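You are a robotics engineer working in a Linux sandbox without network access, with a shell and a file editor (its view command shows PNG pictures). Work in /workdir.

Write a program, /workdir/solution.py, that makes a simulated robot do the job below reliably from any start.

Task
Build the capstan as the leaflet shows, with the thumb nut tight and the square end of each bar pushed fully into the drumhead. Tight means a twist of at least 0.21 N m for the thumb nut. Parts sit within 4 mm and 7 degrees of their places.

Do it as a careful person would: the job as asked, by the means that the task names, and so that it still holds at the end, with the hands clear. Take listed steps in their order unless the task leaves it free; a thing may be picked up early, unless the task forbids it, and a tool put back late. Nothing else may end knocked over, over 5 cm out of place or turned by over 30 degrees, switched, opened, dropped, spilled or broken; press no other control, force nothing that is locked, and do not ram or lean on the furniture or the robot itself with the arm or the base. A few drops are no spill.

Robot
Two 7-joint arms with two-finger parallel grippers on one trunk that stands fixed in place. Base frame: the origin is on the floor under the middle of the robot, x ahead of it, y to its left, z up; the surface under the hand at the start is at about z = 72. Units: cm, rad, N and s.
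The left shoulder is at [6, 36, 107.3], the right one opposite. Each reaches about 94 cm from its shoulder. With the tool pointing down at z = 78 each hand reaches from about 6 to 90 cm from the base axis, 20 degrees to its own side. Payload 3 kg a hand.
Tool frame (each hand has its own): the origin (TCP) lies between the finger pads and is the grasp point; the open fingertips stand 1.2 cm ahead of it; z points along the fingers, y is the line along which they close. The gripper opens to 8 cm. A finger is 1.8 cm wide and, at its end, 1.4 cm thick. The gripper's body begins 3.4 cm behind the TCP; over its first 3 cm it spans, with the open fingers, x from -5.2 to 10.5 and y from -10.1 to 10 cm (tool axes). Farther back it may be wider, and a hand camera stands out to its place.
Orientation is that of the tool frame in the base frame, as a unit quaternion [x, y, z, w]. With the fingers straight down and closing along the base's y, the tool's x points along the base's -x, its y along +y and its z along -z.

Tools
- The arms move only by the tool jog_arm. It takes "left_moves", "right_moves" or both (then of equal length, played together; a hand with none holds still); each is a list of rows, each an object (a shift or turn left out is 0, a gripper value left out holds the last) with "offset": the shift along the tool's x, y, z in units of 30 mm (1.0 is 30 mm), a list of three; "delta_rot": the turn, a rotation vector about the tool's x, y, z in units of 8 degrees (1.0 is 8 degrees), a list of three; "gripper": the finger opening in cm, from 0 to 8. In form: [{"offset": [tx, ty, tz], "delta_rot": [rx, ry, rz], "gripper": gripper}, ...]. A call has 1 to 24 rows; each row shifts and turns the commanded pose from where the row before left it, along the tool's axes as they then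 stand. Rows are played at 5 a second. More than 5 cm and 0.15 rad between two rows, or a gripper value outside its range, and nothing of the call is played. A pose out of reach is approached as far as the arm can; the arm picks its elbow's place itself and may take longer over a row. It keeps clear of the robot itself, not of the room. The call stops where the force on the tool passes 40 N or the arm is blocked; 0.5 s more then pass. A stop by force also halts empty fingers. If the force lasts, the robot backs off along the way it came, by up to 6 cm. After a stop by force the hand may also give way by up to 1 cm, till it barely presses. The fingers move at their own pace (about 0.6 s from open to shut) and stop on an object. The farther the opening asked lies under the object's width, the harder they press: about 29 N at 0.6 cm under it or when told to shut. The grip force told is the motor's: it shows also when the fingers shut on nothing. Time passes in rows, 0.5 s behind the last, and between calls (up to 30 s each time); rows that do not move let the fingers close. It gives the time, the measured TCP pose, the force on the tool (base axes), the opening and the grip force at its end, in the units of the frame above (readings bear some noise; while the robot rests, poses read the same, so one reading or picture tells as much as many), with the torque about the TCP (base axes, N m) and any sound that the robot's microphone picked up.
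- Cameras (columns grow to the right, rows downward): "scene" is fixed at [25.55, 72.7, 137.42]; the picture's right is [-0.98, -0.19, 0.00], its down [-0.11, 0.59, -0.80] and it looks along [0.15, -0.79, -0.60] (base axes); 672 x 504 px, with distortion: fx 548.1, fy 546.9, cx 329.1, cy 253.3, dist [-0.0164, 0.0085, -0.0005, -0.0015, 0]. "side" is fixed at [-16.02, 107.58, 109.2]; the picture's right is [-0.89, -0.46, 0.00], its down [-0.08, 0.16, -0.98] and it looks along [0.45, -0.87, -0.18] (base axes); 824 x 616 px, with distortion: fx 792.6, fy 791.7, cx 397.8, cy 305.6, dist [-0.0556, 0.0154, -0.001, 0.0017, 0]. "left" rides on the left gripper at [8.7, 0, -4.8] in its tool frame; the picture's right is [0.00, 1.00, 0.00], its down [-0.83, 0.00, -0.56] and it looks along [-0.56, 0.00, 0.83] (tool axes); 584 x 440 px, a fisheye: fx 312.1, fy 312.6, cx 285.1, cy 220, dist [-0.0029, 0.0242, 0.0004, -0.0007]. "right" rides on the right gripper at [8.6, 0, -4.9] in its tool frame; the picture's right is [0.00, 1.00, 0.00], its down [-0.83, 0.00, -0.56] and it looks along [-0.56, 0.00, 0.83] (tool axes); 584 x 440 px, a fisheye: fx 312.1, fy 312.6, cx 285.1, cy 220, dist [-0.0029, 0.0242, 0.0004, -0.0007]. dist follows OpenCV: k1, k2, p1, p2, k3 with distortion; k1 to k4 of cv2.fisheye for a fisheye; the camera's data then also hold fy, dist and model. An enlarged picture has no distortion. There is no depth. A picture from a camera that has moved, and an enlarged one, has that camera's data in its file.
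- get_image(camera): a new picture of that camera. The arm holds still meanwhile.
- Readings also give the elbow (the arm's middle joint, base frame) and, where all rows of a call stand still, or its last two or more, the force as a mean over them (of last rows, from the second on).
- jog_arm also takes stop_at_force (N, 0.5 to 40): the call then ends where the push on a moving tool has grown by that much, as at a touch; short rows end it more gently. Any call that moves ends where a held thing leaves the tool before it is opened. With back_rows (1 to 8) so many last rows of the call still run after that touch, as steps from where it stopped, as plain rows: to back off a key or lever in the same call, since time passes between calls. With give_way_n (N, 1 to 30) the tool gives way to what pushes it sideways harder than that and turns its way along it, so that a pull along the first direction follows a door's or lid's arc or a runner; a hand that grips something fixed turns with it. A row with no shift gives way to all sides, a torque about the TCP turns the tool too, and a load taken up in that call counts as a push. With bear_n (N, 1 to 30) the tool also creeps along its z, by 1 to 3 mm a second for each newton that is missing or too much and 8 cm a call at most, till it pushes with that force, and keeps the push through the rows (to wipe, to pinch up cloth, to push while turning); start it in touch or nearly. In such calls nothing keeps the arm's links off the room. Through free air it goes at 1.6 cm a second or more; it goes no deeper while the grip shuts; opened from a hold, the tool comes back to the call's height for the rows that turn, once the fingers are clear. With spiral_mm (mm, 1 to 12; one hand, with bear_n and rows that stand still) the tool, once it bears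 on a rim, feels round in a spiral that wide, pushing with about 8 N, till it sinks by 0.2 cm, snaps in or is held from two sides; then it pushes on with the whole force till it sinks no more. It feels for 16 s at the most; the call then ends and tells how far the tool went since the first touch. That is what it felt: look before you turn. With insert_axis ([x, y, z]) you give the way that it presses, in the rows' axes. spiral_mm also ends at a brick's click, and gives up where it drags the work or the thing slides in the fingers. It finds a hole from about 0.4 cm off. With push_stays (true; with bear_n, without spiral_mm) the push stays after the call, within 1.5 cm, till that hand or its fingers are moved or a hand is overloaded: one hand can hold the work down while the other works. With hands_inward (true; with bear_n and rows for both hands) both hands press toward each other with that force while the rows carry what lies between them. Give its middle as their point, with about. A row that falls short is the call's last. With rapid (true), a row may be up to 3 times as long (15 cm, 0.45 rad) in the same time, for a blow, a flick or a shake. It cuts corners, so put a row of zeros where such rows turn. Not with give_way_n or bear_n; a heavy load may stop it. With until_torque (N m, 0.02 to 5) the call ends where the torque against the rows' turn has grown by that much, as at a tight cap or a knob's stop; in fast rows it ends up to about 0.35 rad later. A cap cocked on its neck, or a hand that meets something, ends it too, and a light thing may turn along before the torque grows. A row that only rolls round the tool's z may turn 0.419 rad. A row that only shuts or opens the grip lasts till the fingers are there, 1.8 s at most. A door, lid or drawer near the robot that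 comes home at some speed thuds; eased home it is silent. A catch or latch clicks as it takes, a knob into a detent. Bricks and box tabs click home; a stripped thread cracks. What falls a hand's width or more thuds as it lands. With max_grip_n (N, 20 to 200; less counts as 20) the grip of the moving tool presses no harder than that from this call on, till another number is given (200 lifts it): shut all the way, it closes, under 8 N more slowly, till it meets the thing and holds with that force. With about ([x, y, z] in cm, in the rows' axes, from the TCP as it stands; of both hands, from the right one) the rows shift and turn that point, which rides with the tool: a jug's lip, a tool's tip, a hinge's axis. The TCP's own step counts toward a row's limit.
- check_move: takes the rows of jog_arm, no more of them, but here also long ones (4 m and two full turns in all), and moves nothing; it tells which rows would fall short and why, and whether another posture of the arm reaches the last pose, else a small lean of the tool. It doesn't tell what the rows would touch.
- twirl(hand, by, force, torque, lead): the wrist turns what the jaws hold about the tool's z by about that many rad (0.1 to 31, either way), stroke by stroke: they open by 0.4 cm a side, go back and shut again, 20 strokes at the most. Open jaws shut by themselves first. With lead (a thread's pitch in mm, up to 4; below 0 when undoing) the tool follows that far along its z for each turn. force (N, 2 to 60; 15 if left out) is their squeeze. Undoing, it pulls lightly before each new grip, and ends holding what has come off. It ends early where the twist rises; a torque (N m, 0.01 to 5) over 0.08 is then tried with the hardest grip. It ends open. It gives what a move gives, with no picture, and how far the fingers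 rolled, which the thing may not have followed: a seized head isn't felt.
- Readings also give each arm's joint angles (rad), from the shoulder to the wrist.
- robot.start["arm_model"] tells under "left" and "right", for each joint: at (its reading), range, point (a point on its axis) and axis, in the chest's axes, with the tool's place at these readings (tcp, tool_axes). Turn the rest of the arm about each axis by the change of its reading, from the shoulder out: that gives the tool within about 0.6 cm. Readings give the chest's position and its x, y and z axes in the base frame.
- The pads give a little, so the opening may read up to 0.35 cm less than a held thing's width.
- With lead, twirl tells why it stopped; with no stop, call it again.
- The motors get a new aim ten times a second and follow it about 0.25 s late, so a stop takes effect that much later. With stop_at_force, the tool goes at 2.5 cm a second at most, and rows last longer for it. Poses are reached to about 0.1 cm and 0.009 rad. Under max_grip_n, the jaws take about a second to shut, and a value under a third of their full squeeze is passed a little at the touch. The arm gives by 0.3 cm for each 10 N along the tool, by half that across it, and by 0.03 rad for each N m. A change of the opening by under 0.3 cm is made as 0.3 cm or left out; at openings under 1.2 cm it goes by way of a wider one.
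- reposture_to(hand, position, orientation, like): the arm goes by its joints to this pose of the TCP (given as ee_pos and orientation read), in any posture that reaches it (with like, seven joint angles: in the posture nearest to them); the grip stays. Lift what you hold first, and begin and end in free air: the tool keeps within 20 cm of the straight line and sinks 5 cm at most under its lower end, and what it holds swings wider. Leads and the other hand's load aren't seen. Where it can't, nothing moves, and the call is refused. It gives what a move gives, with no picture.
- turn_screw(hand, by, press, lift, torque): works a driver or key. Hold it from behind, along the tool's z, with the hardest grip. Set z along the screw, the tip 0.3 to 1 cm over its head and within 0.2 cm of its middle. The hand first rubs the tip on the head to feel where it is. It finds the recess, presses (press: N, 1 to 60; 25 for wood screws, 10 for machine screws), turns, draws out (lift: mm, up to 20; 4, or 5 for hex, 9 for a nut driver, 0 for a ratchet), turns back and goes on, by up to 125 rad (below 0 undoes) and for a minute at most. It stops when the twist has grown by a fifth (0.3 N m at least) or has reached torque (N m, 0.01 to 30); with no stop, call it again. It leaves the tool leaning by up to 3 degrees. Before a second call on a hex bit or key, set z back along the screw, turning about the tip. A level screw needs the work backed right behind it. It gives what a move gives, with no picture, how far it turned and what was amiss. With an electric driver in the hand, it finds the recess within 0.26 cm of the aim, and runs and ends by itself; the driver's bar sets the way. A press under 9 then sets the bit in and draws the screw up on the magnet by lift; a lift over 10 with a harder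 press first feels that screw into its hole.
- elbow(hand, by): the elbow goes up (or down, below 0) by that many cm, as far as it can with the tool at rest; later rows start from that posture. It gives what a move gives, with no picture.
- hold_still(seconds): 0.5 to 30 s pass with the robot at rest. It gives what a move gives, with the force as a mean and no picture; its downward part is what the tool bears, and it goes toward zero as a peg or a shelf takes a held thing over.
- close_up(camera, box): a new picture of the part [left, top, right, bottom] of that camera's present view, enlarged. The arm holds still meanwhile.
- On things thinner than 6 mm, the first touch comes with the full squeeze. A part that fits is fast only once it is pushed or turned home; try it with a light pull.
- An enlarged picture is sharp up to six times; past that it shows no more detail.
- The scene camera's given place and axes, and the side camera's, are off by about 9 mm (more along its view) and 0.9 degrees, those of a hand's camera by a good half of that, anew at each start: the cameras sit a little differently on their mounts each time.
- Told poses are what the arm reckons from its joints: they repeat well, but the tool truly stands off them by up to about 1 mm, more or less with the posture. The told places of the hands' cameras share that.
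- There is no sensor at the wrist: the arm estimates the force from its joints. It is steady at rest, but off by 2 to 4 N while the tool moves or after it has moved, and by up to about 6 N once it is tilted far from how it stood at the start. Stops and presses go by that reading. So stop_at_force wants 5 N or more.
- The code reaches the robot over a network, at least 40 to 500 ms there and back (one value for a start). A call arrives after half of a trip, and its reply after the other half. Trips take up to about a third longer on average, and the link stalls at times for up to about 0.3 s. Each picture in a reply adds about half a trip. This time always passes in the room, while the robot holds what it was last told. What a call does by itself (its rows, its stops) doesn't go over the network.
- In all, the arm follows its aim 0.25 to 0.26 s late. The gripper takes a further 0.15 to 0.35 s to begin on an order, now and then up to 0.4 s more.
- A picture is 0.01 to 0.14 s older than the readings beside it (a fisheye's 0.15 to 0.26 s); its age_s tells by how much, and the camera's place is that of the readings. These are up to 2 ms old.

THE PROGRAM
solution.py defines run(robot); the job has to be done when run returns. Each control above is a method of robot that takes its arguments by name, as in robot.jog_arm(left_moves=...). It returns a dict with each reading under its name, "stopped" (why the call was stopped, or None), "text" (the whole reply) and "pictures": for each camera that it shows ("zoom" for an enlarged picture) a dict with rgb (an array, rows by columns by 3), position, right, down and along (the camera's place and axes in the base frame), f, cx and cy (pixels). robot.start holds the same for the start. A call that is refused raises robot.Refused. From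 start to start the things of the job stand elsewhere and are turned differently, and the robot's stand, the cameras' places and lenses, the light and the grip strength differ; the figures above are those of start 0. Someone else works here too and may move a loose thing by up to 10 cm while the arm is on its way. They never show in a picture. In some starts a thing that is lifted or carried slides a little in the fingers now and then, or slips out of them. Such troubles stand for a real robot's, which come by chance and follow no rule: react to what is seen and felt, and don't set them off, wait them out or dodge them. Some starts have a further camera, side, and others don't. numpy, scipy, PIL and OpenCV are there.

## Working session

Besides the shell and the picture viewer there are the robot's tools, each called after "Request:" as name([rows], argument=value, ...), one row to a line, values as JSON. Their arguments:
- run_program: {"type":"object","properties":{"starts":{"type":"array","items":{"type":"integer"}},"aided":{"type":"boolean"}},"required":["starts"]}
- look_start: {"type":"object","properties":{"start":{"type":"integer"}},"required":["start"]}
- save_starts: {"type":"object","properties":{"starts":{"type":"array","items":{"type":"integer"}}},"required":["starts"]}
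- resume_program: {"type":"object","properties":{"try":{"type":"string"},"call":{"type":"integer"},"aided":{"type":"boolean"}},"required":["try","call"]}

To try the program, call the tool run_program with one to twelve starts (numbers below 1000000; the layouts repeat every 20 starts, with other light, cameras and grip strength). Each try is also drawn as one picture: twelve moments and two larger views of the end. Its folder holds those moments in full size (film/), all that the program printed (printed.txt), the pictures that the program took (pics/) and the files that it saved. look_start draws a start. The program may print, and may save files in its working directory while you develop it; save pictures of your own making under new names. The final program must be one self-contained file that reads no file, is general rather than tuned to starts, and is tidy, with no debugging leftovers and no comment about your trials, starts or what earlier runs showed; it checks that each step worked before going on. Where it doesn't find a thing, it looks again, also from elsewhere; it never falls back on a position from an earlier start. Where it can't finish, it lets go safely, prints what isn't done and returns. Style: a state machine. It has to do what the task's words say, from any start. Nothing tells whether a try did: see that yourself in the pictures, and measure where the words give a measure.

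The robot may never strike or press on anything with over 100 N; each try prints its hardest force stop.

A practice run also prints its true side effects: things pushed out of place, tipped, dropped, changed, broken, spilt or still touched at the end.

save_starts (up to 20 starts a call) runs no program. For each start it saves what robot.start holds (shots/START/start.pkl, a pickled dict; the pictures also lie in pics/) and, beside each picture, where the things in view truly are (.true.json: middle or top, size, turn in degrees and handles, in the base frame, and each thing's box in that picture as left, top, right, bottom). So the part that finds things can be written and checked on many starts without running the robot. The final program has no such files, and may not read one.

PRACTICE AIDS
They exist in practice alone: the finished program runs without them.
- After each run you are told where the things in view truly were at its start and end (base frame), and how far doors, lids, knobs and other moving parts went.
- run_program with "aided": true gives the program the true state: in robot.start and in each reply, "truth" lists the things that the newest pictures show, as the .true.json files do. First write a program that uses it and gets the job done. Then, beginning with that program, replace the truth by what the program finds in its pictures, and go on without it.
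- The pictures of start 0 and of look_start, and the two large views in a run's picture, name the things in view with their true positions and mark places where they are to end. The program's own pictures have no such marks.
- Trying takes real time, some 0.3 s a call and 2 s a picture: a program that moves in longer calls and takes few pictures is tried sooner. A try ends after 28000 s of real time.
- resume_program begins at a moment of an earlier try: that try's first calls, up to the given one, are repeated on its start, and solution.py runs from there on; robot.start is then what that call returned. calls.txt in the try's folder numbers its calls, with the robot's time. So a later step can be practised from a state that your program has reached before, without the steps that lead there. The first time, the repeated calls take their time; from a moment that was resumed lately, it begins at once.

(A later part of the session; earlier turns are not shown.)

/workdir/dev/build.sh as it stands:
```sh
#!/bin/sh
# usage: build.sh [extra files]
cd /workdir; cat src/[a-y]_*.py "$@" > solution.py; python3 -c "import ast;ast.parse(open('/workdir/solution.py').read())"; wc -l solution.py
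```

```bash
cd /workdir && cat dev/hooks.py dev/res.py dev/drops.py; cat src/e_hand.py
```

```text
# ---- development hooks ----
import pickle as _pk, time as _time
def stance_angles(tool): return Rotation.from_matrix((tool @ DOWN)[:3, :3]).as_euler('ZXY', degrees=True)
np.set_printoptions(precision=2, suppress=True, linewidth=200)
_print=print; _LOG=open('log.txt','a')
def log(*a): _print(*a,file=_LOG,flush=True)
def print(*a,**k):
    log('!!',*a); _print(f"t{_T[0]:.0f}",' '.join(map(str,a))[:170])
_N=[0]; _C=[0]; _T0=_time.time(); _T=[0]
_look=Hand.look
def _look2(self,points=None):
    v=_look(self,points); _C[0]+=1; _N[0]+=1; v.n=_N[0]
    d={k:x for k,x in v.__dict__.items() if k not in('smooth','rgb','fingers')}; d['opening']=self.opening; d['side']=self.side; d['t']=self.readings['t']
    d['png']=cv2.imencode('.png',v.rgb.astype(np.uint8))[1]
    _pk.dump(d,open(f'v{v.n:03d}.pkl','wb')); log(f'  look v{v.n:03d}',self.side,'wide' if points is None else 'zoom'); return v
Hand.look=_look2
_call=Hand.call
def _call2(self,control,**a):
    r='?'
    try: r=_call(self,control,**a); return r
    finally:
        R=self.readings; s=self.side; _T[0]=R['t']
        if not (r or '').startswith('refused'): _C[0]+=1
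        rows=a.get(s+'_moves',[]); opt={k:(np.round(x,2).tolist() if isinstance(x,(list,float)) else x) for k,x in a.items() if 'moves' not in k and k not in('hand','position','orientation','like')}
        log(f"    t{R['t']} #{_C[0]} {s[0]} {control[:5]} {len(rows)} {opt if opt else ''} p{self.pose[:3,3]} a{stance_angles(self.pose).round(1)} F{self.reading('ft_force').round(0)} M{self.reading('moment')} w{self.opening} j{np.degrees(self.reading('joint angles')).round().astype(int).tolist()}".replace(', ',' '), (r or '').replace('the force on the tool changed by as much as was asked','TOUCH').split('; the comm')[0][:150])
        txt=R.get('text','')
        if control not in('jog_arm','reposture_to') or 'sound' in txt or 'heard' in txt or 'spiral_mm' in a or 'bear_n' in a or r=='?':
            txt=' | '.join(l for l in txt.split('\n') if l and not l.startswith(('left_','right_','chest','t:')))[:600]
            if txt: log('      TEXT',txt)
Hand.call=_call2
_fit=fit; _F=[]; _Q=[0]
def _name(body): return next((n for n,s in globals().items() if s is body.shape),'?')
_O=[]
def _note(views,body,p0,r,tag='',others=()):
    _O.append([(_name(o),o.pose) for o in others if _name(o)!='?']); _pk.dump(_O,open('others.pkl','wb'))
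    _F.append((_name(body),[getattr(v,'n',0) for v in views],p0,body.pose,r)); _pk.dump(_F,open('fits.pkl','wb'))
    d=untwist(inverse(p0)@body.pose)
    log(f'  {tag}fit#{len(_F)-1} {_name(body)} {[getattr(v,"n",0) for v in views]} share {r:.2f} at {body.position} d {d[:3]} {np.degrees(d[3:]).round(1)}')
def fit(views,body,others,spread,reach,pivot=None,**k):
    p0=body.pose; r=_fit(views,body,others,spread,reach,pivot,**k)
    if not _Q[0]: _note(views,body,p0,r,'',others)
    return r
_refit=refit
def refit(views,body,*a,**k):
    p0=body.pose; _Q[0]=1; r=_refit(views,body,*a,**k); _Q[0]=0; _note(views,body,p0,r,'re',a[0]); return r
_locate=locate
def locate(views,*a):
    _Q[0]=1; r,b=_locate(views,*a); _Q[0]=0
    if b: _note(views,b,b.pose,r,'locate ',a[-1]); log('   located',_name(b),b.middle,'yaw',round(heading(b.pose[:3,0])),'up',b.pose[2,:3])
    return r,b
_hy=hole_yaw
def hole_yaw(*a):
    r=_hy(*a); log('   holes',r); return r
_bf=best_fitting; _bm=best_move
def best_move(*a):
    _Q[0]=1; r=_bm(*a); _Q[0]=0; log('   move',r and (r[0].hand.side,round(r[0].cost,2),r[0].grip.width,r[0].grip.tool[:3,3],r[0].exit,r[1][:3,3],r[1][2,:3])); return r
_bn=best_nudge
def best_nudge(*a):
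    r=_bn(*a); log('   nudge',r and (r.hand.side,round(r.cost,2),r.stroke,r.exit)); return r
_br=best_rest
def best_rest(*a):
    _Q[0]=1
    try: r=_br(*a)
    finally: _Q[0]=0
    log('   rest',r[:3,3],r[2,:3]); return r
def best_fitting(*a):
    r=_bf(*a)
    if not _Q[0]: log('   way',r and (round(r.cost,2),r.hand.side,r.grip.tool[:3,3],stance_angles(r.grip.tool),r.exit))
    return r
_ARM=[None]; _ainit=Arm.__init__
def _ainit2(self,start,side): _ARM[0]=start['arm_model']; _ainit(self,start,side)
Arm.__init__=_ainit2
_sl=Job.sight_load
def _sl2(self):
    v=_sl(self); d=untwist(self.hand.grip.tool@self.hand.load.pose); log('   hold',d[:3],np.degrees(d[3:]).round(1)); return v
Job.sight_load=_sl2
_feel=Hand.feel
def _feel2(self,*a):
    r=_feel(self,*a)
    if self.load and _JOB[0].place: log('   gap',_JOB[0].gap())
    return r
Hand.feel=_feel2
_JOB=[None]
_play=Hand.play
def _play2(self,*a,**k):
    r=_play(self,*a,**k)
    if 'bear_n' in k and self.load: log('   gap',_JOB[0].gap())
    return r
Hand.play=_play2
def _save(self,name):
    b=self.bench
    if b is None: return
    def pb(x): return x and (_name(x),x.pose)
    st=dict(arm=_ARM[0],barrel=b.barrel.pose,mat=b.mat.points,places=[(p.name,p.where,p.filled,p.tight) for p in b.places],stands=[pb(x) for x in b.stands],
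            loose={k.name:[pb(x) for x in v] for k,v in b.loose.items()},hands=[(h.mount,h.aim,h.white,{k:v for k,v in h.lens.__dict__.items() if k not in('rgb','smooth')},pb(h.load),h.grip and h.load and (h.grip.tool,h.grip.width)) for h in self.hands],
            t=self.hands[0].readings['t'],place=self.place and self.place.name,hand=self.hands.index(self.hand),clutter=b.clutter[::3],state=name,rest=self.rest,holes=b.hole_sightings,retreat=self.retreat,part=pb(self.part))
    _pk.dump(st,open(f"state_{_C[0]}.pkl",'wb'))
def _wrap(name):
    f=getattr(Job,name)
    def g(self):
        _JOB[0]=self
        log('STATE',name,'t',self.hands[0].readings['t'],'call',_C[0],'real',round(_time.time()-_T0),'cpu',round(_time.process_time()),self.place and self.place.name,self.hand.side, self.part.middle if name=='measure' else '')
        if name in('choose','measure','carry','recover','set_down','inspect','tighten_nut','check'): _save(self,name)
        r=f(self)
        if name in('survey','search'):
            for kind,bodies in self.bench.loose.items(): bodies and log('  ',kind.name,[(b.middle.round(1).tolist(),round(heading(b.pose[:3,0])),round(float(b.pose[2,2]),1)) for b in bodies])
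        if name=='calibrate': log('   mounts',[h.mount[:3,3] for h in self.hands],self.bench.barrel.position,self.bench.bounds)
        return r
    setattr(Job,name,g)
for _s in State: _wrap(_s.name.lower())
def restore(robot,path):
    st=_pk.load(open(path,'rb')); pic=dict(rgb=np.zeros((2,2,3)),right=X,down=Y,along=Z,position=X,f=1,cx=1,cy=1)
    class Fake: start={**robot.start,'arm_model':st['arm'],'pictures':{s:pic for s in('left','right')}}
    job=Job(Fake); _C[0]=int(path.split('_')[-1][:-4])
    mk=lambda x: x and Body(globals()[x[0]],x[1])
    b=job.bench=Bench(Body(BARREL,st['barrel']),Body([Solid(st['mat'],'mat')],np.eye(4)))
    for p in b.places:
        for n,w,f,t in st['places']:
            if n==p.name: p.where,p.filled,p.tight=w,f,t
        if p.name==st['place']: job.place=p
    for h,(m,aim,white,lens,load,grip) in zip(job.hands,st['hands']):
        h.robot=robot; h.lens.__dict__.update(lens); h.mount,h.aim,h.white,h.load=m,aim,white,mk(load)
        if load: h.grip=next((g for g in FITTING_GRIPS[job.place.kind] if np.allclose(g.tool,grip[0])),None) or Grip(*grip)
    b.clutter=st.get('clutter',b.clutter); b.hole_sightings=st.get('holes',b.hole_sightings)
    b.stands=[mk(x) for x in st['stands']]
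    b.loose={k:[mk(x) for x in st['loose'].get(k.name,[])] for k in (DRUMHEADS,WHELPS,BARS,NUTS)}
    job.hand=job.hands[st['hand']]; job.rest,job.retreat,job.part=st['rest'],st['retreat'] if isinstance(st['retreat'],list) else [],mk(st['part'])
    if job.part is not None and job.place: job.part=next((x for x in b.loose[job.place.kind] if np.allclose(x.pose,job.part.pose)),job.part)
    job.first=State[st['state'].upper()]; _JOB[0]=job
    return job

MOST_TROUBLES=3
def run(robot):
    import glob
    here=np.array(robot.start['left_ee_pos']+robot.start['right_ee_pos']) if isinstance(robot.start['left_ee_pos'],list) else np.r_[robot.start['left_ee_pos'],robot.start['right_ee_pos']]
    run_,call,until=open('/workdir/dev/resume.txt').read().split('\n')[0].split(None,2)
    for line in open('/workdir/dev/resume.txt').read().strip().split('\n'):
        r,c,u=line.split(None,2); st=_pk.load(open(f'/workdir/runs/{r}/state_{c}.pkl','rb'))
        if np.abs(np.r_[st['hands'][0][1][:3,3],st['hands'][1][1][:3,3]]-here).max()<0.7 and abs(st['t']-robot.start['t'])<60: run_,call,until=r,c,u
    job=restore(robot,f'/workdir/runs/{run_}/state_{call}.pkl'); log('RESUME',run_,call,until)
    choose=job.choose
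    def choose2():
        if sum(p.filled for p in job.bench.places)>=int(until): return State.FINISH
        return choose()
    job.choose=choose2
    job.run(job.first)

# ---- development: let go of parts on the way, to practise the recovery ----
_RNG=[None]; _PLAN=[]; _CARRIED={}
_carry=Job.carry; _jinit=Job.__init__
def _jinit2(self,robot):
    _jinit(self,robot); r=_RNG[0]=np.random.default_rng(int(np.asarray(robot.start['pictures']['left']['rgb'],float).sum())%100000)
    _PLAN[:]=[('whelp',int(r.integers(1,7))),[('bar',int(r.integers(1,7))),('bar',int(r.integers(1,7))),('thumb nut',1),('drumhead',1)][r.integers(4)]]
    if _PLAN[1][0]!='bar': _PLAN.append(('bar',int(r.integers(2,7))))
    log('PLAN',_PLAN)
Job.__init__=_jinit2
_travel=Hand.travel; _ARMED=[0]
def _travel2(self,goal,opening=None):
    if _ARMED[0] and self.load:
        _ARMED[0]=0; r=_RNG[0]; a=self.over(self.aim,FREE_LEVEL); u=min(1,r.uniform(0.35,1.25))
        j=self.arm.posture(a),self.arm.posture(goal); mid=self.arm.chain(j[0]+u*(j[1]-j[0]))[0]
        tilt=stance_angles(goal)[2]
        _travel(self,self.over(stance(a[:3,3]+u*(goal-a)[:3,3],yaw_of(mid),tilt),FREE_LEVEL))
        print('FORCED DROP',_JOB[0].place.name,self.held.middle.round(1),'barrel',_JOB[0].bench.barrel.position.round(1))
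        load,self.load=self.load,None; self.play([self.aim,shift(*r.uniform(-2,2,2))@self.aim,shift(*r.uniform(-2,2,2))@self.aim],self.opening+1.5)
        raise Trouble('forced slip')
    _travel(self,goal,opening)
Hand.travel=_travel2
def _carry2(self):
    k=self.place.kind.name; _CARRIED[k]=_CARRIED.get(k,0)+1; _ARMED[0]=(k,_CARRIED[k]) in _PLAN
    return _carry(self)
Job.carry=_carry2


# ----------------------------------------------------------------------------
# The arms and hands
# ----------------------------------------------------------------------------

DOWN = np.diag([-1.0, 1.0, -1.0, 1.0])
OUT_OF_REACH = 1000.0
FREE_LEVEL = MAT_LEVEL + 15.0

# Lengths of a row (cm): among the things on the bench, and above them.
CAREFUL, BRISK = 1.0, 4.5


class Trouble(Exception):
    """A step did not go as planned."""


def stance(position, yaw, tilt=0.0):
    """A tool pose with the fingers down; its camera stands out opposite to yaw and rises with tilt."""
    return pose(position) @ turn(Z, yaw) @ turn(Y, tilt) @ DOWN


def yaw_of(tool):
    return heading(tool[:3, 1]) - 90


class Arm:
    """The joints of one arm: what it can reach, and in which posture."""

    def __init__(self, start, side):
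        model = start["arm_model"][side]
        self.sign = 1 if side == "left" else -1
        self.zero, self.points, self.axes = (np.array(model[key], float) for key in ("at", "point", "axis"))
        self.limits = np.array(model["range"]).T + [[0.1], [-0.1]]
        self.home = pose(model["tcp"], np.array(model["tool_axes"]).T)
        self.chest = pose(start["chest position"], np.array(start["chest axes"]).T)
        self.shoulder = carry(self.chest, self.points[0])

    def chain(self, joints):
        """The tool's pose, and a point on each joint's axis with that axis."""
        link, points, axes = self.chest, [], []
        for point, axis, angle in zip(self.points, self.axes, joints - self.zero):
            points.append(carry(link, point))
            axes.append(link[:3, :3] @ axis)
            rotation = cv2.Rodrigues(axis * angle)[0]
            link = link @ pose(point - rotation @ point, rotation)
        return link @ self.home, np.array(points), np.array(axes)

    def bearing(self, point):
        return heading(point - self.shoulder)

    def stretch(self, tool):
        """The least distance from shoulder to wrist for a tool pose; the straight arm has 71.9."""
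        x, y, z = carry(inverse(tool), self.shoulder)
        return np.hypot(np.hypot(x, y) - 8.8, z + 20.7)

    def posture(self, tool):
        """Joint angles for a tool pose, with the elbow upright or else leaning inward; None if there are none."""
        if not 21.8 < self.stretch(tool) < 71.0:
            return None

        def misses(joints, weight):
            there = self.chain(joints)[0]
            turned = cv2.Rodrigues(there[:3, :3] @ tool[:3, :3].T)[0].ravel()
            return np.r_[(there - tool)[:3, 3], 30 * turned, weight * joints[2]]

        def slopes(joints, weight):
            there, points, axes = self.chain(joints)
            return np.vstack([np.cross(axes, there[:3, 3] - points).T, 30 * axes.T, weight * np.eye(7)[2]])

        bearing = self.bearing(tool[:3, 3])
        roll = wrap(self.sign * (yaw_of(tool) - bearing) + 23) - 23
        joints = np.clip(np.radians([-self.sign * bearing, 15, 0, 115, 0, 45, roll]), *self.limits)
        for weight in (1.0, 0.2):
            result = least_squares(misses, joints, slopes, self.limits, ftol=1e-4, max_nfev=40, args=(weight,))
            joints = result.x
            if np.linalg.norm(result.fun[:6]) < 0.1:
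                return joints
        return None

    def strain(self, tool, obstacles=()):
        """Near 0 for an easy pose; grows as the arm straightens, folds up or leans."""
        joints = self.posture(tool)
        if joints is None:
            return OUT_OF_REACH
        _, points, _ = self.chain(joints)
        wrist = points[5]
        by_a_base = wrist[2] < self.shoulder[2] and np.hypot(*(np.abs(wrist) - np.abs(self.shoulder))[:2]) < 24
        if by_a_base or wrist[0] < 14 or wrist[2] < MAT_LEVEL + 11 or clearance(Body(WRIST, pose(wrist)), obstacles) < 1:
            return OUT_OF_REACH
        across = unit(np.cross(points[1] - points[3], wrist - points[3]))
        stretch = self.stretch(tool)
        return np.exp((stretch - 68.0) / 2) + np.exp((22.0 - stretch) / 2) + 2 * across[2] ** 2


class Hand:
    """One arm with its gripper, its camera and the part that it holds."""

    def __init__(self, robot, readings, side):
        self.robot, self.readings, self.side = robot, readings, side
        self.arm = Arm(robot.start, side)
        self.aim = self.pose
        self.lens = View(robot.start["pictures"][side])
        self.mount = inverse(self.pose) @ self.lens.pose
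        self.corner = stance((34, 36 * self.arm.sign, 106), 0)
        self.white = self.load = self.grip = None
        self.doubt = 0.0

    def reading(self, name):
        return np.array(self.readings[f"{self.side}_{name}"], float)

    @property
    def pose(self):
        return pose(self.reading("ee_pos"), Rotation.from_quat(self.reading("orientation")).as_matrix())

    @property
    def opening(self):
        return float(self.reading("grip_width"))

    @property
    def fingers(self):
        return Body(finger_shape(round(max(self.opening, 0.1), 1)), self.pose)

    @property
    def held(self):
        """The part in the fingers, in the base frame; load has it in the tool frame."""
        return Body(self.load.shape, self.pose @ self.load.pose)

    def reluctance(self, tool):
        """Grows near the corner in which the other hand waits, and when this hand has just failed."""
        waiting = self.corner[:2, 3] * (1, -1) + (0, 6 * self.arm.sign)
        gap = np.linalg.norm(carry(tool, [0 * Z, -12 * Z, -24 * Z])[:, :2] - waiting, axis=1).min()
        return self.doubt + np.exp((18 - gap) / 3) if gap > 14 else OUT_OF_REACH

    def room(self, tool, opening, obstacles):
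        """The least gap that the gripper and its camera would leave at a pose."""
        return min(clearance(Body(finger_shape(round(opening, 1)) + PALM, tool), obstacles),
                   clearance(Body([CAMERA], tool @ self.mount), obstacles))

    def lowest(self, tool, opening=None):
        """The height of the lowest point of the gripper at a pose: with its load, or else empty at an opening."""
        fingers = self.fingers.shape if opening is None else finger_shape(round(opening, 1))
        points = [carry(self.mount, CAMERA.points), *(solid.points for solid in fingers + PALM)]
        if self.load and opening is None:
            points.append(self.load.points)
        return carry(tool, np.concatenate(points))[:, 2].min()

    def call(self, control, **arguments):
        """Use a control that moves this hand; tells why it stopped early, if it did."""
        try:
            reply = getattr(self.robot, control)(**arguments)
        except self.robot.Refused as refusal:
            return f"refused: {refusal}"
        self.readings.update(reply)
        self.aim = self.pose
        if self.load and self.opening < self.grip.width - 0.35:
            self.load = None
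            raise Trouble(f"the part has slipped out of the {self.side} hand")
        return reply["stopped"]

    def path(self, goals, step):
        """Poses from the present aim through the goals, no further apart than one row may be."""
        poses = [self.aim]
        for goal in goals:
            start = poses[-1]
            way = untwist(inverse(start) @ goal)
            count = np.ceil(max(np.linalg.norm(way[:3]) / step, np.linalg.norm(way[3:]) / min(0.14, step / 10), 1e-3))
            poses += [start @ twist(way * share) for share in np.arange(1, count + 1) / count]
        return poses

    def play(self, poses, opening=None, **options):
        """Lead the tool through the poses; tells why it stopped early, if it did."""
        steps = [untwist(inverse(a) @ b) for a, b in zip(poses, poses[1:])]
        rows = [{"offset": (s[:3] / 3).tolist(), "delta_rot": (np.degrees(s[3:]) / 8).tolist()} for s in steps]
        if opening is not None:
            rows[0]["gripper"] = float(min(opening, 8.0))
        stopped = None
        for first in range(0, len(rows), 24):
            stopped = stopped or self.call("jog_arm", **{f"{self.side}_moves": rows[first:first + 24]}, **options)
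        miss = untwist(inverse(poses[-1]) @ self.pose)
        if not stopped and "bear_n" not in options and np.linalg.norm(miss[:3]) < 0.6:
            self.aim = poses[-1] @ twist(0.25 * miss)
        return stopped

    def arrive(self, goal, stopped):
        if stopped:
            raise Trouble(f"the {self.side} hand was stopped: {stopped}")
        if np.linalg.norm((self.pose - goal)[:3, 3]) > 1.0 or turn_between(self.pose, goal) > 4:
            raise Trouble(f"the {self.side} hand falls short of its goal")

    def go(self, *goals, step=CAREFUL, opening=None):
        """Move in straight lines, by step in each row."""
        poses = self.path(goals, step)
        self.arrive(goals[-1], self.play(poses + poses[-1:], opening))

    def swing(self, goal, floor, splits=4):
        """Move by the joints into a chosen posture, in stages wherever the hand would sag under floor."""
        start, end = self.reading("joint angles"), self.arm.posture(goal)
        if end is None:
            raise Trouble(f"the {self.side} hand cannot reach its goal")
        passed = [self.arm.chain(joints)[0] for joints in np.linspace(start, end, 11)]
        if not splits or min(map(self.lowest, passed)) > floor:
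            stopped = self.call("reposture_to", hand=self.side, position=goal[:3, 3].tolist(),
                                orientation=Rotation.from_matrix(goal[:3, :3]).as_quat().tolist(), like=end.tolist())
            if not str(stopped).startswith("refused"):
                return self.arrive(goal, stopped)
            if not splits or turn_between(self.aim, goal) < 45:
                return self.go(goal, step=BRISK / 2)
        halfway = stance((self.aim + goal)[:3, 3] / 2, yaw_of(passed[5]))
        self.swing(self.over(halfway, floor + 2), floor, splits - 1)
        self.swing(goal, floor, splits - 1)

    def over(self, tool, level):
        """The pose raised till all that hangs from the arm is above level, and kept well within reach."""
        raised = shift(z=max(0.0, level - self.lowest(tool))) @ tool
        outward = unit((raised[:3, 3] - self.arm.shoulder) * (1, 1, 0))
        stretch = self.arm.stretch(raised)
        return pose(outward * (np.clip(stretch, 23.5, 69.5) - stretch)) @ raised

    def travel(self, goal, opening=None):
        """Rise above all that stands on the bench, go across and come down to the goal."""
        start, end = self.over(self.aim, FREE_LEVEL), self.over(goal, FREE_LEVEL)
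        if turn_between(start, end) < 20 and np.linalg.norm((end - start)[:3, 3]) < 12:
            self.go(start, end, step=BRISK, opening=opening)
        else:
            if not np.allclose(start, self.aim, atol=0.2) or abs((opening or self.opening) - self.opening) > 0.4:
                self.go(start, step=BRISK, opening=opening)
            self.swing(end, FREE_LEVEL - 1.3)
        if not np.allclose(end, goal, atol=0.2):
            self.go(goal)

    def feel(self, goal, force, step=0.5):
        """Move until the goal is reached or the push has grown by force; true at a touch."""
        return bool(self.play(self.path([goal], step), stop_at_force=force))

    def set_fingers(self, opening):
        self.play([self.aim] * 3, opening)

    def park(self):
        if np.linalg.norm((self.pose - self.corner)[:3, 3]) > 2:
            self.travel(self.corner)

    def camera_stance(self, point, yaw, tilt, distance):
        """The tool pose from which the camera has the point in its middle at that distance."""
        tool = stance((0, 0, 0), yaw, tilt)
        return pose(point - carry(tool @ self.mount, distance * Z)) @ tool

    def look(self, points=None):
        """A picture from the hand's camera, enlarged to just show the points if there are any."""
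        if points is None:
            picture = self.robot.get_image(camera=self.side)["pictures"][self.side]
        else:
            pixels = self.lens.lens(carry(inverse(self.pose @ self.mount), points))
            size = np.array([self.lens.width, self.lens.height]) - 1
            low, high = np.clip(pixels.min(0), 0, size), np.clip(pixels.max(0), 0, size)
            half = np.clip(np.max(high - low) / 2 + 8, 40, size / 2)
            middle = np.clip((low + high) / 2, half, size - half)
            window = [int(value) for value in (*(middle - half), *(middle + half))]
            picture = self.robot.close_up(camera=self.side, box=window)["pictures"]["zoom"]
        view = View(picture)
        view.tool, view.fingers = self.pose, self.fingers
        view.pose = view.tool @ self.mount
        if self.white is None:
            self.white = mat_hue(view)
        view.white = self.white
        return view
```

```bash
cd /workdir && cat src/f_bench.py src/g_grips.py
```

```text
# ----------------------------------------------------------------------------
# What is known of the bench
# ----------------------------------------------------------------------------

HOLE_DEPTH = 2.4
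SIXTHS = range(0, 360, 60)


class Place:
    """Where a part belongs, in the barrel's frame; turns are the yaws that it may have there."""

    def __init__(self, kind, name, where, turns=(0,)):
        self.kind, self.name, self.where, self.turns = kind, name, where, turns
        self.filled = False
        self.tight = kind is not NUTS

    def is_met_by(self, part, bench):
        """Whether the part sits here well within the tolerance."""
        if part is None or not self.tight:
            return False
        miss = inverse(bench.seat(self)) @ part.pose
        return np.linalg.norm(miss[:3, 3]) < 0.27 and angle_between(miss[:3, 2], Z) < 5


def leaflet_places():
    """The places in the order of the leaflet's steps."""
    whelp = shift(BARREL_FLAT + 0.03, 0, DECK_TOP)
    bar = shift(DRUM_RADIUS - HOLE_DEPTH, 0, BARREL_TOP + HOLE_LEVEL)
    return [*(Place(WHELPS, f"whelp {n + 1}", turn(Z, yaw) @ whelp) for n, yaw in enumerate(SIXTHS)),
            Place(DRUMHEADS, "drumhead", shift(z=BARREL_TOP), SIXTHS),
            Place(NUTS, "thumb nut", shift(z=BARREL_TOP + HUB_TOP), TWELFTHS),
            *(Place(BARS, f"bar {n + 1}", turn(Z, yaw) @ bar) for n, yaw in enumerate(SIXTHS))]


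def hole_yaw(views, drumhead, others):
    """By how many degrees the bar holes in the rim are turned from the drumhead's x axis."""
    angles = np.radians(np.arange(0, 360, 0.25))
    outward = np.column_stack([np.cos(angles), np.sin(angles), 0 * angles])
    half = round(4 * np.degrees(HOLE_MOUTH / 2 / DRUM_RADIUS))
    score = np.zeros(240)
    for view in views:
        rings = [carry(drumhead.pose, DRUM_RADIUS * outward + (HOLE_LEVEL + z) * Z) for z in (-0.2, 0, 0.15, 0.3)]
        pixels = view.project(np.array(rings))
        light = np.log(view.colours(pixels).sum(-1) + DARK).mean(0)
        sight = rings[1] - view.eye
        facing = -np.sum(unit(sight) * (outward @ drumhead.pose[:3, :3].T), 1)
        free = cast([view.fingers, *others], view.eye, unit(sight))[0] > np.linalg.norm(sight, axis=1)
        seen = ndimage.minimum_filter1d((facing > 0.15) & free & view.shows(pixels).all(0), 25, mode="wrap")
        rise = ndimage.gaussian_filter1d(light, 3, order=1, mode="wrap") * facing * seen
        score += (np.roll(rise, -half) - np.roll(rise, half)).reshape(6, -1).sum(0)
    return wrap(np.argmax(score) / 4, 60), score.max()


def find_mat(views):
    """The mat as a flat box."""
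    corners = []
    for view in views:
        plan = Plan(view, (20, -60), (100, 60))
        mask = cv2.morphologyEx(np.uint8(plan.mask(["mat"])), cv2.MORPH_OPEN, np.ones((9, 9)))
        labels, count = ndimage.label(grown(mask, 6))
        if count:
            patch = (mask > 0) & (labels == 1 + np.argmax(np.bincount(labels.ravel())[1:]))
            spans = [np.nonzero(counts > 0.25 * counts.max())[0][[0, -1]] for counts in (patch.sum(0), patch.sum(1))]
            corners.append(plan.low + CELL * np.transpose(spans))
    if not corners:
        raise Trouble("the mat is not in view")
    low, high = np.concatenate(corners).min(0) - 0.25, np.concatenate(corners).max(0) + 0.25
    return Body([box(*zip(low, high), (TABLE_LEVEL, MAT_LEVEL), "mat")], np.eye(4))


def search_barrel(views, mat, fitted):
    """The barrel as wide pictures show it, with the parts that have been fitted (given in its frame)."""
    low, high = mat.points[:, :2].min(0), mat.points[:, :2].max(0)
    found = [(0.0, None)]
    for view in views:
        for barrel in spot(Plan(view, low - 8, high + 8), BARRELS):
            for place in (barrel.pose, barrel.pose @ turn(Z, 90)):
                guess = Body(BARREL, place)
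                around = [view.fingers, *(Body(part.shape, place @ part.pose) for part in fitted)]
                found.append((fit([view], guess, around, (1, 1, 0.3, 0, 0, 5), 1.5), guess))
    share, barrel = max(found, key=lambda item: item[0])
    if share < 0.5:
        raise Trouble("the barrel is not in view")
    return barrel


def calibrate_camera(hand, views, barrel):
    """Fit the camera's mount and the barrel's place to views from all round; gives the share of edges found."""
    for reach in (1.5, 0.3):
        mount, place = hand.mount, shift(z=MAT_LEVEL - barrel.position[2]) @ barrel.pose

        def arrange(values):
            hand.mount, barrel.pose = mount @ twist(values[:6]), place @ shift(*values[6:8]) @ turn(Z, values[8])
            for view, play in zip(views, values[9:].reshape(-1, 2)):
                view.pose = view.tool @ hand.mount @ shift(*play)

        spread = [0.5, 0.5, 0.5, 0.01, 0.01, 0.01, 0.7, 0.7, 2.0] + [ARM_PLAY] * (2 * len(views))
        share = adjust([(view, barrel) for view in views], [], arrange, spread, reach)
        barrel.pose = max((barrel.pose, barrel.pose @ turn(Z, 90)), key=lambda place: agreement(
            views, Body(BARREL[3:4], place), [Body(BARREL[:3], place)]))
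    return share


class Bench:
    """The barrel with what has been fitted to it, the mat and the loose parts."""

    def __init__(self, barrel, mat):
        self.barrel, self.mat = barrel, mat
        self.places = leaflet_places()
        self.loose = {kind: [] for kind in (DRUMHEADS, WHELPS, BARS, NUTS)}
        self.stands, self.clutter = [], np.zeros((0, 2))
        self.failures, self.hole_sightings = [], [(0.0, 0.1**3)]

    @property
    def bounds(self):
        return self.mat.points[:, :2].min(0), self.mat.points[:, :2].max(0)

    @property
    def surround(self):
        """The table round the mat."""
        (x0, y0), (x1, y1) = self.bounds
        spans = (((x0 - 12, x0), (y0, y1)), ((x1, x1 + 30), (y0, y1)),
                 ((x0 - 12, x1 + 30), (y0 - 25, y0)), ((x0 - 12, x1 + 30), (y1, y1 + 25)))
        return [Body([box(xs, ys, (TABLE_LEVEL - 1, TABLE_LEVEL), "table") for xs, ys in spans], np.eye(4))]

    @property
    def easel(self):
        """The room behind the mat that is left to the leaflet on its easel."""
        (_, y0), (x1, y1) = self.bounds
        return Body([slab([(2.5, 0), (19, 27), (28, 27), (28, 0)], y1 - y0, "vague")], shift(x1, (y0 + y1) / 2, TABLE_LEVEL))

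    def seat(self, place):
        return self.barrel.pose @ place.where

    def built(self, but=None):
        fitted = [place for place in self.places if place.filled and place is not but]
        return [self.barrel] + [Body(place.kind.shape, self.seat(place)) for place in fitted]

    def things(self, but=None):
        """All that stands on the mat, except for one loose part."""
        loose = [body for bodies in self.loose.values() for body in bodies if body is not but]
        return self.built() + self.stands + loose

    def next_step(self):
        """The kind of part that the leaflet asks for next, and its empty places."""
        empty = [place for place in self.places if not place.filled]
        kind = empty[0].kind if empty else None
        return kind, [place for place in empty if place.kind is kind]

    def remove(self, kind, part):
        """A loose part has been taken; its holder or its rails stay behind."""
        self.loose[kind].remove(part)
        if part.shape is WHELP_IN_HOLDER:
            self.stands.append(Body(HOLDER, part.pose))
        if kind is BARS and np.allclose(carry(part.pose, [0 * X, BAR_LENGTH * X])[:, 2], MAT_LEVEL + 1.2, atol=0.25):
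            self.stands.append(Body(RAILS, part.pose))

    def hidden(self, points, eye, others=()):
        """The share of the points that the capstan or the others hide from an eye."""
        reach = cast([*self.built(), *others], eye, unit(points - eye))[0]
        return np.mean(reach < np.linalg.norm(points - eye, axis=1))

    def track_barrel(self, views, others, reach):
        """Correct the barrel's pose by the views; false if they don't show it there."""
        barrel = Body(BARREL, self.barrel.pose)
        seen = fit(views, barrel, [*others, *self.built()[1:]], (reach, reach, 0.15, 0.2, 0.2, 1), reach) > 0.4
        if seen:
            self.barrel = barrel
        return seen

    def follow_barrel(self, views):
        """Make sure of the barrel in wide pictures, and search for it if it has been moved."""
        around = self.built()[1:]
        if max(fit([view], Body(BARREL, self.barrel.pose), around, (0.3, 0.3, 0.3, 0, 0, 1), 0.6) for view in views) < 0.5:
            fitted = [Body(place.kind.shape, place.where) for place in self.places if place.filled]
            found = search_barrel(views, self.mat, fitted).pose
            self.barrel.pose = min((found @ turn(Z, yaw) for yaw in range(0, 360, 90)),
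                                   key=lambda place: turn_between(place, self.barrel.pose))

    def find_holes(self, view, others):
        """Put the places of the bars where the drumhead, which has some play on its key, has its holes."""
        seat = next(place for place in self.places if place.kind is DRUMHEADS)
        drumhead = Body(DRUMHEAD, self.seat(seat))
        around = [view.fingers, *others, *self.built(but=seat)]
        fit([view], drumhead, around, (0.1, 0.1, 0.05, 0.2, 0.2, 0), 0.3)
        turned, strength = hole_yaw([view], drumhead, around)
        if abs(turned) < 5:
            self.hole_sightings.append((turned, strength**3))
        yaws, worths = np.transpose(self.hole_sightings)
        off_centre = carry(inverse(self.seat(seat)), drumhead.position)
        play = shift(*off_centre) @ turn(Z, np.average(yaws, weights=worths))
        for place, drawn in zip(self.places, leaflet_places()):
            if place.kind is BARS:
                place.where = play @ drawn.where

    def occupant(self, place, views):
        """The part that the views show in a place or part way in, if there is one."""
        part = Body(place.kind.shape, self.seat(place))
        out = X if place.kind is BARS else Z
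        jumps = [pose(out * way) for way in (0.5, 1.0, 1.5)]
        around = [*(view.fingers for view in views[-1:] if len(views) == 1), *self.built(but=place), *self.surround]
        return part if refit(views, part, around, (0.15, 0.15, 0.15, 2, 2, 2), jumps) > 0.8 * place.kind.enough else None

    def note_parts(self, kind, views):
        """Add the loose parts of a kind that the views show on the mat and the table round it, short of the leaflet."""
        low, high = self.bounds
        sighted = []
        for view in views:
            for body in spot(Plan(view, low - (10, 16), high + (5, 16)), kind, self.things()):
                way = body.middle - view.eye
                reach = cast(self.built(), view.eye, unit(way)[None])[0][0] - 0.6
                body.pose = pose(unit(way) * min(0.0, reach - np.linalg.norm(way))) @ body.pose
                distance = np.linalg.norm(body.middle - view.eye)
                nearer = [other for other in views if np.linalg.norm(body.middle - other.eye) < distance - 3]
                if body.middle[0] < high[0] + 3 and all(self.hidden(body.points, other.eye, [other.fingers]) > 0.15 for other in nearer):
                    sighted.append((distance, body))
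        for _, body in sorted(sighted, key=lambda sighting: sighting[0]):
            if all(np.linalg.norm((body.middle - other.middle)[:2]) > 2.5 for other in self.loose[kind]):
                self.loose[kind].append(body)

    def take_stock(self, views):
        """Note anew where the loose parts are, and where the mat is not bare."""
        for bodies in self.loose.values():
            bodies.clear()
        for kind in self.loose:
            if not all(place.filled for place in self.places if place.kind is kind):
                self.note_parts(kind, views)
        low, high = self.bounds
        bare = np.any([Plan(view, low + 1, high - 1).mask(["mat"]) for view in views], axis=0)
        covered = cv2.morphologyEx(np.uint8(~bare), cv2.MORPH_OPEN, np.ones((3, 3)))
        self.clutter = low + 1 + CELL * np.argwhere(covered)[:, ::-1]


# ----------------------------------------------------------------------------
# Ways to hold the parts
# ----------------------------------------------------------------------------

class Grip:
    """The tool's pose in the part's frame, the width between the pads and how little the grip is liked."""

    def __init__(self, tool, width, cost=0.0):
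        self.tool, self.width, self.cost = tool, width, cost
        self.opening = min(width + 1.4, 8.0)


HOVER = 2.2

# Grips with which a part can be put in its place.
FITTING_GRIPS = {
    WHELPS: [Grip(stance((1.17, 0, WHELP_HEIGHT), 180, -6), 0.8)],
    DRUMHEADS: [Grip(stance((0, 0, DRUM_TOP + 1.4 + abs(tilt) / 140), yaw, tilt), 4.2, abs(tilt) / 15)
                for yaw in range(0, 360, 30) for tilt in (0, 15, -15)],
    NUTS: [Grip(stance((0, 0, 1.4), yaw), 2.72, abs(wrap(yaw - 15, 30)) / 50) for yaw in np.arange(0, 360, 7.5)],
    BARS: [Grip(stance((3.9, 0, height), 180, tilt), 0.8, cost)
           for height, tilt, cost in ((0.37, 0, 0.0), (0.92, 0, 0.3), (0.7, 8, 0.6), (1.0, 8, 0.8))],
}

# The drumhead is wider than the fingers open; upside down, it is held by a fingertip's corner in each of two bar holes.
RIM_GRIPS = [Grip(turn(Z, yaw) @ shift(out, 0, depth) @ turn(Y, -tilt) @ turn(Z, spin), 6.9, 0.5)
             for yaw in SIXTHS for tilt, out, depth in ((20, 3.32, 0.69), (33, 3.42, 0.88), (46, 3.46, 1.05)) for spin in (0, 180)]

# Where a part can be pinched however it lies: a point, the line along which the fingers close, and the width.
PINCHES = {
    WHELPS: [((0.84, 0, 5.3), X, 1.67), ((1.07, 0, 0.7), X, 2.15), ((0.85, 0, 2.9), Z, WHELP_HEIGHT),
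             *(((0.85, 0, z), Y, 0.8) for z in (5.1, 2.9, 0.8))],
    DRUMHEADS: [((0, 0, 2.9), turn(Z, yaw)[:3, 0], 4.2) for yaw in range(0, 180, 30)],
    NUTS: [((0, 0, 0.79), Z, 1.58), *(((0, 0, 0.83), turn(Z, yaw)[:3, 0], 2.72) for yaw in range(0, 180, 15))],
    BARS: [((x, 0, 0), Y, width) for x, width in ((1.0, 0.8), (3.3, 0.8), (5.5, 0.76), (7.5, 0.72), (9.4, 0.69))],
}

# How far the tool may stand beside and above such a point, the surest first.
SEATS = ((0, 0.5), (0, 0.75), (0.2, 0.5), (-0.2, 0.5), (0, 0.95), (0.4, 0.6), (-0.4, 0.6), (0, 1.08), (0.65, 0.6), (-0.65, 0.6))

# The ways to put a part down: first those from which it can be fitted, then those halfway there.
STANDINGS = {
    WHELPS: [[UPRIGHT], [turn(X, 90), turn(X, -90)]],
    DRUMHEADS: [[UPRIGHT], [turn(Y, 90) @ turn(Z, roll) for roll in TWELFTHS]],
    NUTS: [[UPRIGHT], [turn(Y, 90) @ turn(Z, roll) for roll in ALL_ROUND], [turn(X, 180)]],
    BARS: [[turn(X, roll) for roll in range(0, 360, 90)]],
}
STEEPEST, HIGHEST_DROP = 82, 0.9


class Take:
    """A hand and its grip on a part, and how awkward that is.

    exit is the shift that leads out into the open from there. With a stroke, the part is pushed and not held.
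    """

    def __init__(self, cost, hand, grip, stroke=None):
        self.cost, self.hand, self.grip, self.stroke, self.exit = cost, hand, grip, stroke, None


def upward(tool):
    """The steepest way up that doesn't go across the pads."""
    return unit(Z - tool[2, 1] * tool[:3, 1])


def room_for(hand, bench, tool, opening, others):
    """The least gap round the gripper at a pose and an opening."""
    lowest = hand.lowest(tool, opening)
    if lowest < TABLE_LEVEL + 0.1:
        return 0.0
    return hand.room(tool, opening, others if lowest > MAT_LEVEL + 0.1 else [*others, bench.mat])


def hindrance(hand, bench, tool, opening, others):
    """How awkward it is to stand at a pose with the fingers at an opening."""
    others = [*others, bench.easel]
    room = room_for(hand, bench, tool, opening, others) if angle_between(tool[:3, 2], -Z) < STEEPEST else 0.0
    if room < 0.05:
        return OUT_OF_REACH
    shunned = sum(np.linalg.norm((tool - failed)[:3, 3]) < 1.0 and turn_between(tool, failed) < 15 for failed in bench.failures)
    return 1 - room + 2 * shunned + hand.arm.strain(tool, others) + hand.reluctance(tool)


def loose_grips(hand, bench, kind, part, others):
    """Grips on a part as it lies, each as deep as there is room for."""
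    if kind is DRUMHEADS and part.pose[2, 2] < -0.5:
        return RIM_GRIPS
    grips = []
    for point, axis, width in PINCHES[kind]:
        across = part.pose[:3, :3] @ axis
        for side in (across, -across) if abs(across[2]) < 0.75 else ():
            down = side[2] * side - Z
            level = frame(carry(part.pose, point), down, np.cross(side, down))
            for tilt in (0, -10, -20, -35, 20, 35, 48):
                for slide, lift in SEATS:
                    tool = level @ shift(slide, 0, -lift) @ turn(Y, tilt)
                    cost = (0.3 + abs(tilt) / 60 + 0.3 * lift + abs(slide) / 2 + abs(side[2])
                            + 0.05 * np.linalg.norm(tool[:3, 3] - part.middle))
                    grip = Grip(inverse(part.pose) @ tool, width, cost)
                    if room_for(hand, bench, tool, grip.opening - 0.15, [part, *others]) > 0.05:
                        grips.append(grip)
                        break
    return grips


def find_exit(take, bench, part, others):
    """See whether the hand can come and go straight down and up, along the tool or from outside the capstan."""
    hand, tool = take.hand, part.pose @ take.grip.tool
    lift = HOVER * upward(tool)
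    others = [other for other in others if other.points[:, 2].max() > part.points[:, 2].min() + HOVER - 0.3]
    apart = [other for other in others if take.grip.width and clearance(part, [other]) > -0.15]
    for way in (0 * Z, -10 * tool[:3, 2], 12 * unit((part.middle - bench.barrel.position) * (1, 1, 0))):
        path = [pose(lift + step) for step in np.r_[np.linspace(0 * Z, way, 16 if way.any() else 0), np.linspace(way, way + 12 * Z, 16)]]
        if (all(hand.room(step @ tool, take.grip.opening, others) > 0.2 for step in path[::3])
                and all(clearance(Body(part.shape, step @ part.pose), apart) > -0.05 for step in path)
                and hand.arm.strain(pose(lift + way) @ tool, others) < OUT_OF_REACH):
            take.exit = way
            return True
    return False


def feasible(takes, bench, part, others):
    """The takes that have a way in and out, the least awkward first."""
    takes = sorted((take for take in takes if take.cost < OUT_OF_REACH), key=lambda take: take.cost)
    return (take for take in takes if find_exit(take, bench, part, others))


def easiest_turn(hand, seat, place, hold):
    """Of the yaws that a part may have in its place, the one that points the tool away from the shoulder."""
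    bearing = hand.arm.bearing(seat[:3, 3])
    return min(place.turns, key=lambda yaw: abs(wrap(yaw_of(seat @ turn(Z, yaw) @ inverse(hold)) - bearing)))


def fitting_strain(hand, bench, place, grip):
    """How awkward it is to bring a part to its place in that grip."""
    seat = bench.seat(place) @ shift(HOLE_DEPTH + 0.6 if place.kind is BARS else 0)
    return hand.arm.strain(seat @ turn(Z, easiest_turn(hand, seat, place, inverse(grip.tool))) @ grip.tool)


def best_fitting(hands, bench, place, part, others):
    """The best take to put a part straight in its place; None if there is none."""
    takes = []
    for hand in hands if place.kind is not NUTS or angle_between(part.pose[:3, 2], Z) < 10 else ():
        for grip in FITTING_GRIPS[place.kind]:
            tool = part.pose @ grip.tool
            cost = grip.cost + hindrance(hand, bench, tool, grip.opening, others) if tool[2, 2] < -0.6 else OUT_OF_REACH
            if cost < OUT_OF_REACH:
                cost += abs(wrap(yaw_of(tool) - hand.arm.bearing(part.position))) / 400 + hand.arm.stretch(tool) / 200
                takes.append(Take(cost + fitting_strain(hand, bench, place, grip), hand, grip))
    return next(feasible(takes, bench, part, others), None)


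def free_spots(bench, kind, others):
    """Three points on the mat with room for a part and the fingers, the handiest first."""
    margin = kind.radius + 1.5
    spots = np.stack(np.meshgrid(*(np.arange(a + margin, b - margin) for a, b in zip(*bench.bounds))), -1).reshape(-1, 2)
    taken = [carry(body.pose, solid.wire)[:, :2] for body in others for solid in body.shape]
    room = cKDTree(np.concatenate([bench.clutter, *taken])).query(spots)[0] - kind.radius
    worth = (np.minimum(room, 4.0) - 0.05 * np.linalg.norm(spots - (47, 0), axis=1)
             + 0.1 * np.minimum(np.linalg.norm(spots - bench.barrel.position[:2], axis=1), 22))
    chosen = []
    while len(chosen) < 3 and (not chosen or room[np.argmax(worth)] > 1.5):
        chosen.append(spots[np.argmax(worth)])
        worth -= 10 * (np.linalg.norm(spots - chosen[-1], axis=1) < 10)
    return chosen


class Parking:
    """The ways to put a part down on a free spot, so that it can be taken better from there."""

    def __init__(self, hands, bench, place, part, others):
        self.hands, self.bench, self.place, self.others = hands, bench, place, others
        self.stages = [*STANDINGS[place.kind], [pose(rotation=part.pose[:3, :3])]]
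        self.spots = free_spots(bench, place.kind, others)
        self.known = {}

    def sequel(self, stage, tip, rest):
        """How awkward it is to go on with the part from a rest: to fit it, or to take it on to an earlier stage."""
        kind, bench = self.place.kind, self.bench
        if stage == 0:
            yaw = round(heading(rest[:3, 0])) if len(self.place.turns) == 1 else 0
            key = (*Body(kind.shape, rest).middle[:2].round(), yaw)
                part = Body(kind.shape, shift(*key[:2]) @ resting(kind.shape, UPRIGHT, [yaw])[0].pose)
                take = best_fitting(self.hands, bench, self.place, part, self.others)
                self.known[key] = take.cost if take else OUT_OF_REACH
            return min(self.known[key], 10.0)
        key = tip.round(1).tobytes()
            grips = sorted(loose_grips(self.hands[0], bench, kind, Body(kind.shape, rest), []), key=lambda grip: grip.cost)
            self.known[key] = [grip for earlier in range(stage) for grip in grips if self.tips(grip, earlier)][:2]
        return min([10.0, *(hindrance(hand, bench, rest @ grip.tool, grip.opening, self.others)
                            for grip in self.known[key] for hand in self.hands)])

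    def tips(self, grip, stage):
        """The standings of a stage that a grip allows. A nut may be let go leaning, as it then rights itself."""
        tips = []
        for tip in self.stages[stage]:
            tool = tip @ grip.tool
            tilt = angle_between(tool[:3, 2], -Z)
            lean = np.clip(tilt - 45, 0, 15) if self.place.kind is NUTS else 0.0
            tip = turn(unit(np.cross(tool[:3, 2], -Z)), lean) @ tip
            if tilt - lean < STEEPEST and self.drop(self.hands[0], grip, resting(self.place.kind.shape, tip, [0])[0].pose) < HIGHEST_DROP:
                tips.append((tilt, tip))
        return [tip for _, tip in sorted(tips, key=lambda item: item[0])[:2]]

    @staticmethod
    def drop(hand, grip, rest):
        """How far above its rest a part must be let go to keep the gripper off the mat."""
        return max(0.0, MAT_LEVEL + 0.12 - hand.lowest(rest @ grip.tool, grip.opening))

    def best(self, hand, grip, stage):
        """(cost, pose of the part) for the best way to put it down at a stage."""
        best = (OUT_OF_REACH, None)
        for rank, spot in enumerate(self.spots):
            for tip in self.tips(grip, stage):
                for body in resting(self.place.kind.shape, tip, TWELFTHS):
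                    rest = shift(*spot) @ body.pose
                    drop = self.drop(hand, grip, rest)
                    if rank + 2 * drop < best[0]:
                        raised = shift(z=drop) @ rest
                        cost = rank + 2 * drop + (angle_between((rest @ grip.tool)[:3, 2], -Z) / 75) ** 2
                        cost += hindrance(hand, self.bench, raised @ grip.tool, grip.opening, self.others)
                        if cost < best[0]:
                            best = min(best, (cost + self.sequel(stage, tip, rest), raised), key=lambda way: way[0])
        return best


def best_move(hands, bench, place, part, others):
    """(take, rest) to put a part down nearer to how it can be taken for fitting; None if there is no way."""
    kind = place.kind
    parking = Parking(hands, bench, place, part, [*others, part])
    grips = FITTING_GRIPS[kind] + loose_grips(hands[0], bench, kind, part, others)
    moves = []
    for stage in range(len(parking.stages)):
        takes = (Take(grip.cost + hindrance(hand, bench, part.pose @ grip.tool, grip.opening, others), hand, grip)
                 for grip in grips if parking.tips(grip, stage) for hand in hands)
        best, move = OUT_OF_REACH, None
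        for count, take in enumerate(feasible(takes, bench, part, others)):
            if take.cost > best or count > (6 if move else 25):
                break
            cost, rest = parking.best(take.hand, take.grip, stage)
            if take.cost + cost < best:
                best, move = take.cost + cost, (take, rest)
        moves.append((best, move))
        if best < 10:
            break
    return min(moves, key=lambda way: way[0])[1]


def best_rest(hands, hand, bench, place):
    """The best pose in which to put down the part that a hand holds."""
    parking = Parking(hands, bench, place, hand.held, bench.things())
    for stage in range(len(parking.stages)):
        _, rest = parking.best(hand, Grip(inverse(hand.load.pose), hand.grip.width), stage)
        if rest is not None:
            return rest
    raise Trouble(f"there is no room to put the {place.kind.name} down")


def best_nudge(hands, bench, part, others):
    """The best take to push a part that cannot be pinched out into the open; None if there is no way."""
    wire = carry(part.pose, np.concatenate([solid.wire for solid in part.shape]))
    floor = wire[:, 2].min()
    around = others if floor > MAT_LEVEL - 0.4 else [*others, bench.mat]
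    tightest = min(0.2, clearance(part, around) - 0.12)
    low, high = bench.bounds

    def openness(stroke):
        moved = Body(part.shape, pose(stroke) @ part.pose)
        room = clearance(moved, around, 2.5)
        astray = np.max(np.r_[low + 2 - moved.middle[:2], moved.middle[:2] + 2 - high, 0])
        far = min(np.linalg.norm((moved.middle - bench.barrel.position)[:2]), 18)
        return far + 2 * room - 1.5 * astray if room > tightest else -OUT_OF_REACH

    takes = []
    for yaw in heading(bench.barrel.pose[:3, 0]) + np.arange(0, 360, 30):
        way, side = turn(Z, yaw)[:3, :2].T
        gains = np.array([openness(length * way) for length in range(1, 9)]) - openness(0 * way)
        gains = gains * np.cumprod(gains > -OUT_OF_REACH / 2)
        for aside in (0, 0.6, -0.6, 2.5, -2.5, 4.6, -4.6) if gains.max() > 1.5 else ():
            near = wire[np.abs((wire - part.middle) @ side - aside) < 0.7]
            for spin, tilt in product(range(0, 360, 90), (0, 25, -25, 45)) if len(near) else ():
                fingers = Body(finger_shape(1.4), stance((0, 0, 0), yaw + spin, tilt)).points
                tips = fingers[fingers[:, 2] < fingers[:, 2].min() + np.ptp(wire[:, 2])]
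                behind = np.min((near - part.middle) @ way) - np.max(tips @ way) - 0.35
                start = part.middle + aside * side + behind * way
                tool = stance((*start[:2], floor + 0.25 - fingers[:, 2].min()), yaw + spin, tilt)
                stroke = (2 + np.argmax(gains)) * way
                grip = Grip(inverse(part.pose) @ tool, 0.0, abs(tilt) / 60 + abs(aside) / 3 + 20 / gains.max())
                if all(room_for(hands[0], bench, pose(share * stroke) @ tool, grip.opening, others) > 0.1 for share in (0, 1, 0.5, 0.25, 0.75)):
                    for hand in hands:
                        takes.append(Take(grip.cost + max(hindrance(hand, bench, end, grip.opening, others)
                                                          for end in (tool, pose(stroke) @ tool)), hand, grip, stroke))
    return next(feasible(takes, bench, part, others), None)


def sits_well(hand, bench, place, tool):
    """Whether the hand can put its part home with the tool at that pose; the nut must also turn true."""
    off = untwist(hand.grip.tool @ hand.load.pose)
    if place.kind is NUTS and (np.hypot(*off[:2]) > 0.15 or abs(off[2]) > 0.2 or np.hypot(*off[3:5]) > 0.07):
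        return False
    return (hand.grip in FITTING_GRIPS[place.kind] and hand.room(tool, hand.opening, bench.built()) > 0.03
            and hand.arm.strain(tool) < OUT_OF_REACH)
```

```bash
cd /workdir && dev/build.sh dev/hooks.py && cp -r src dev/src_036
```

```text
2210 solution.py
```

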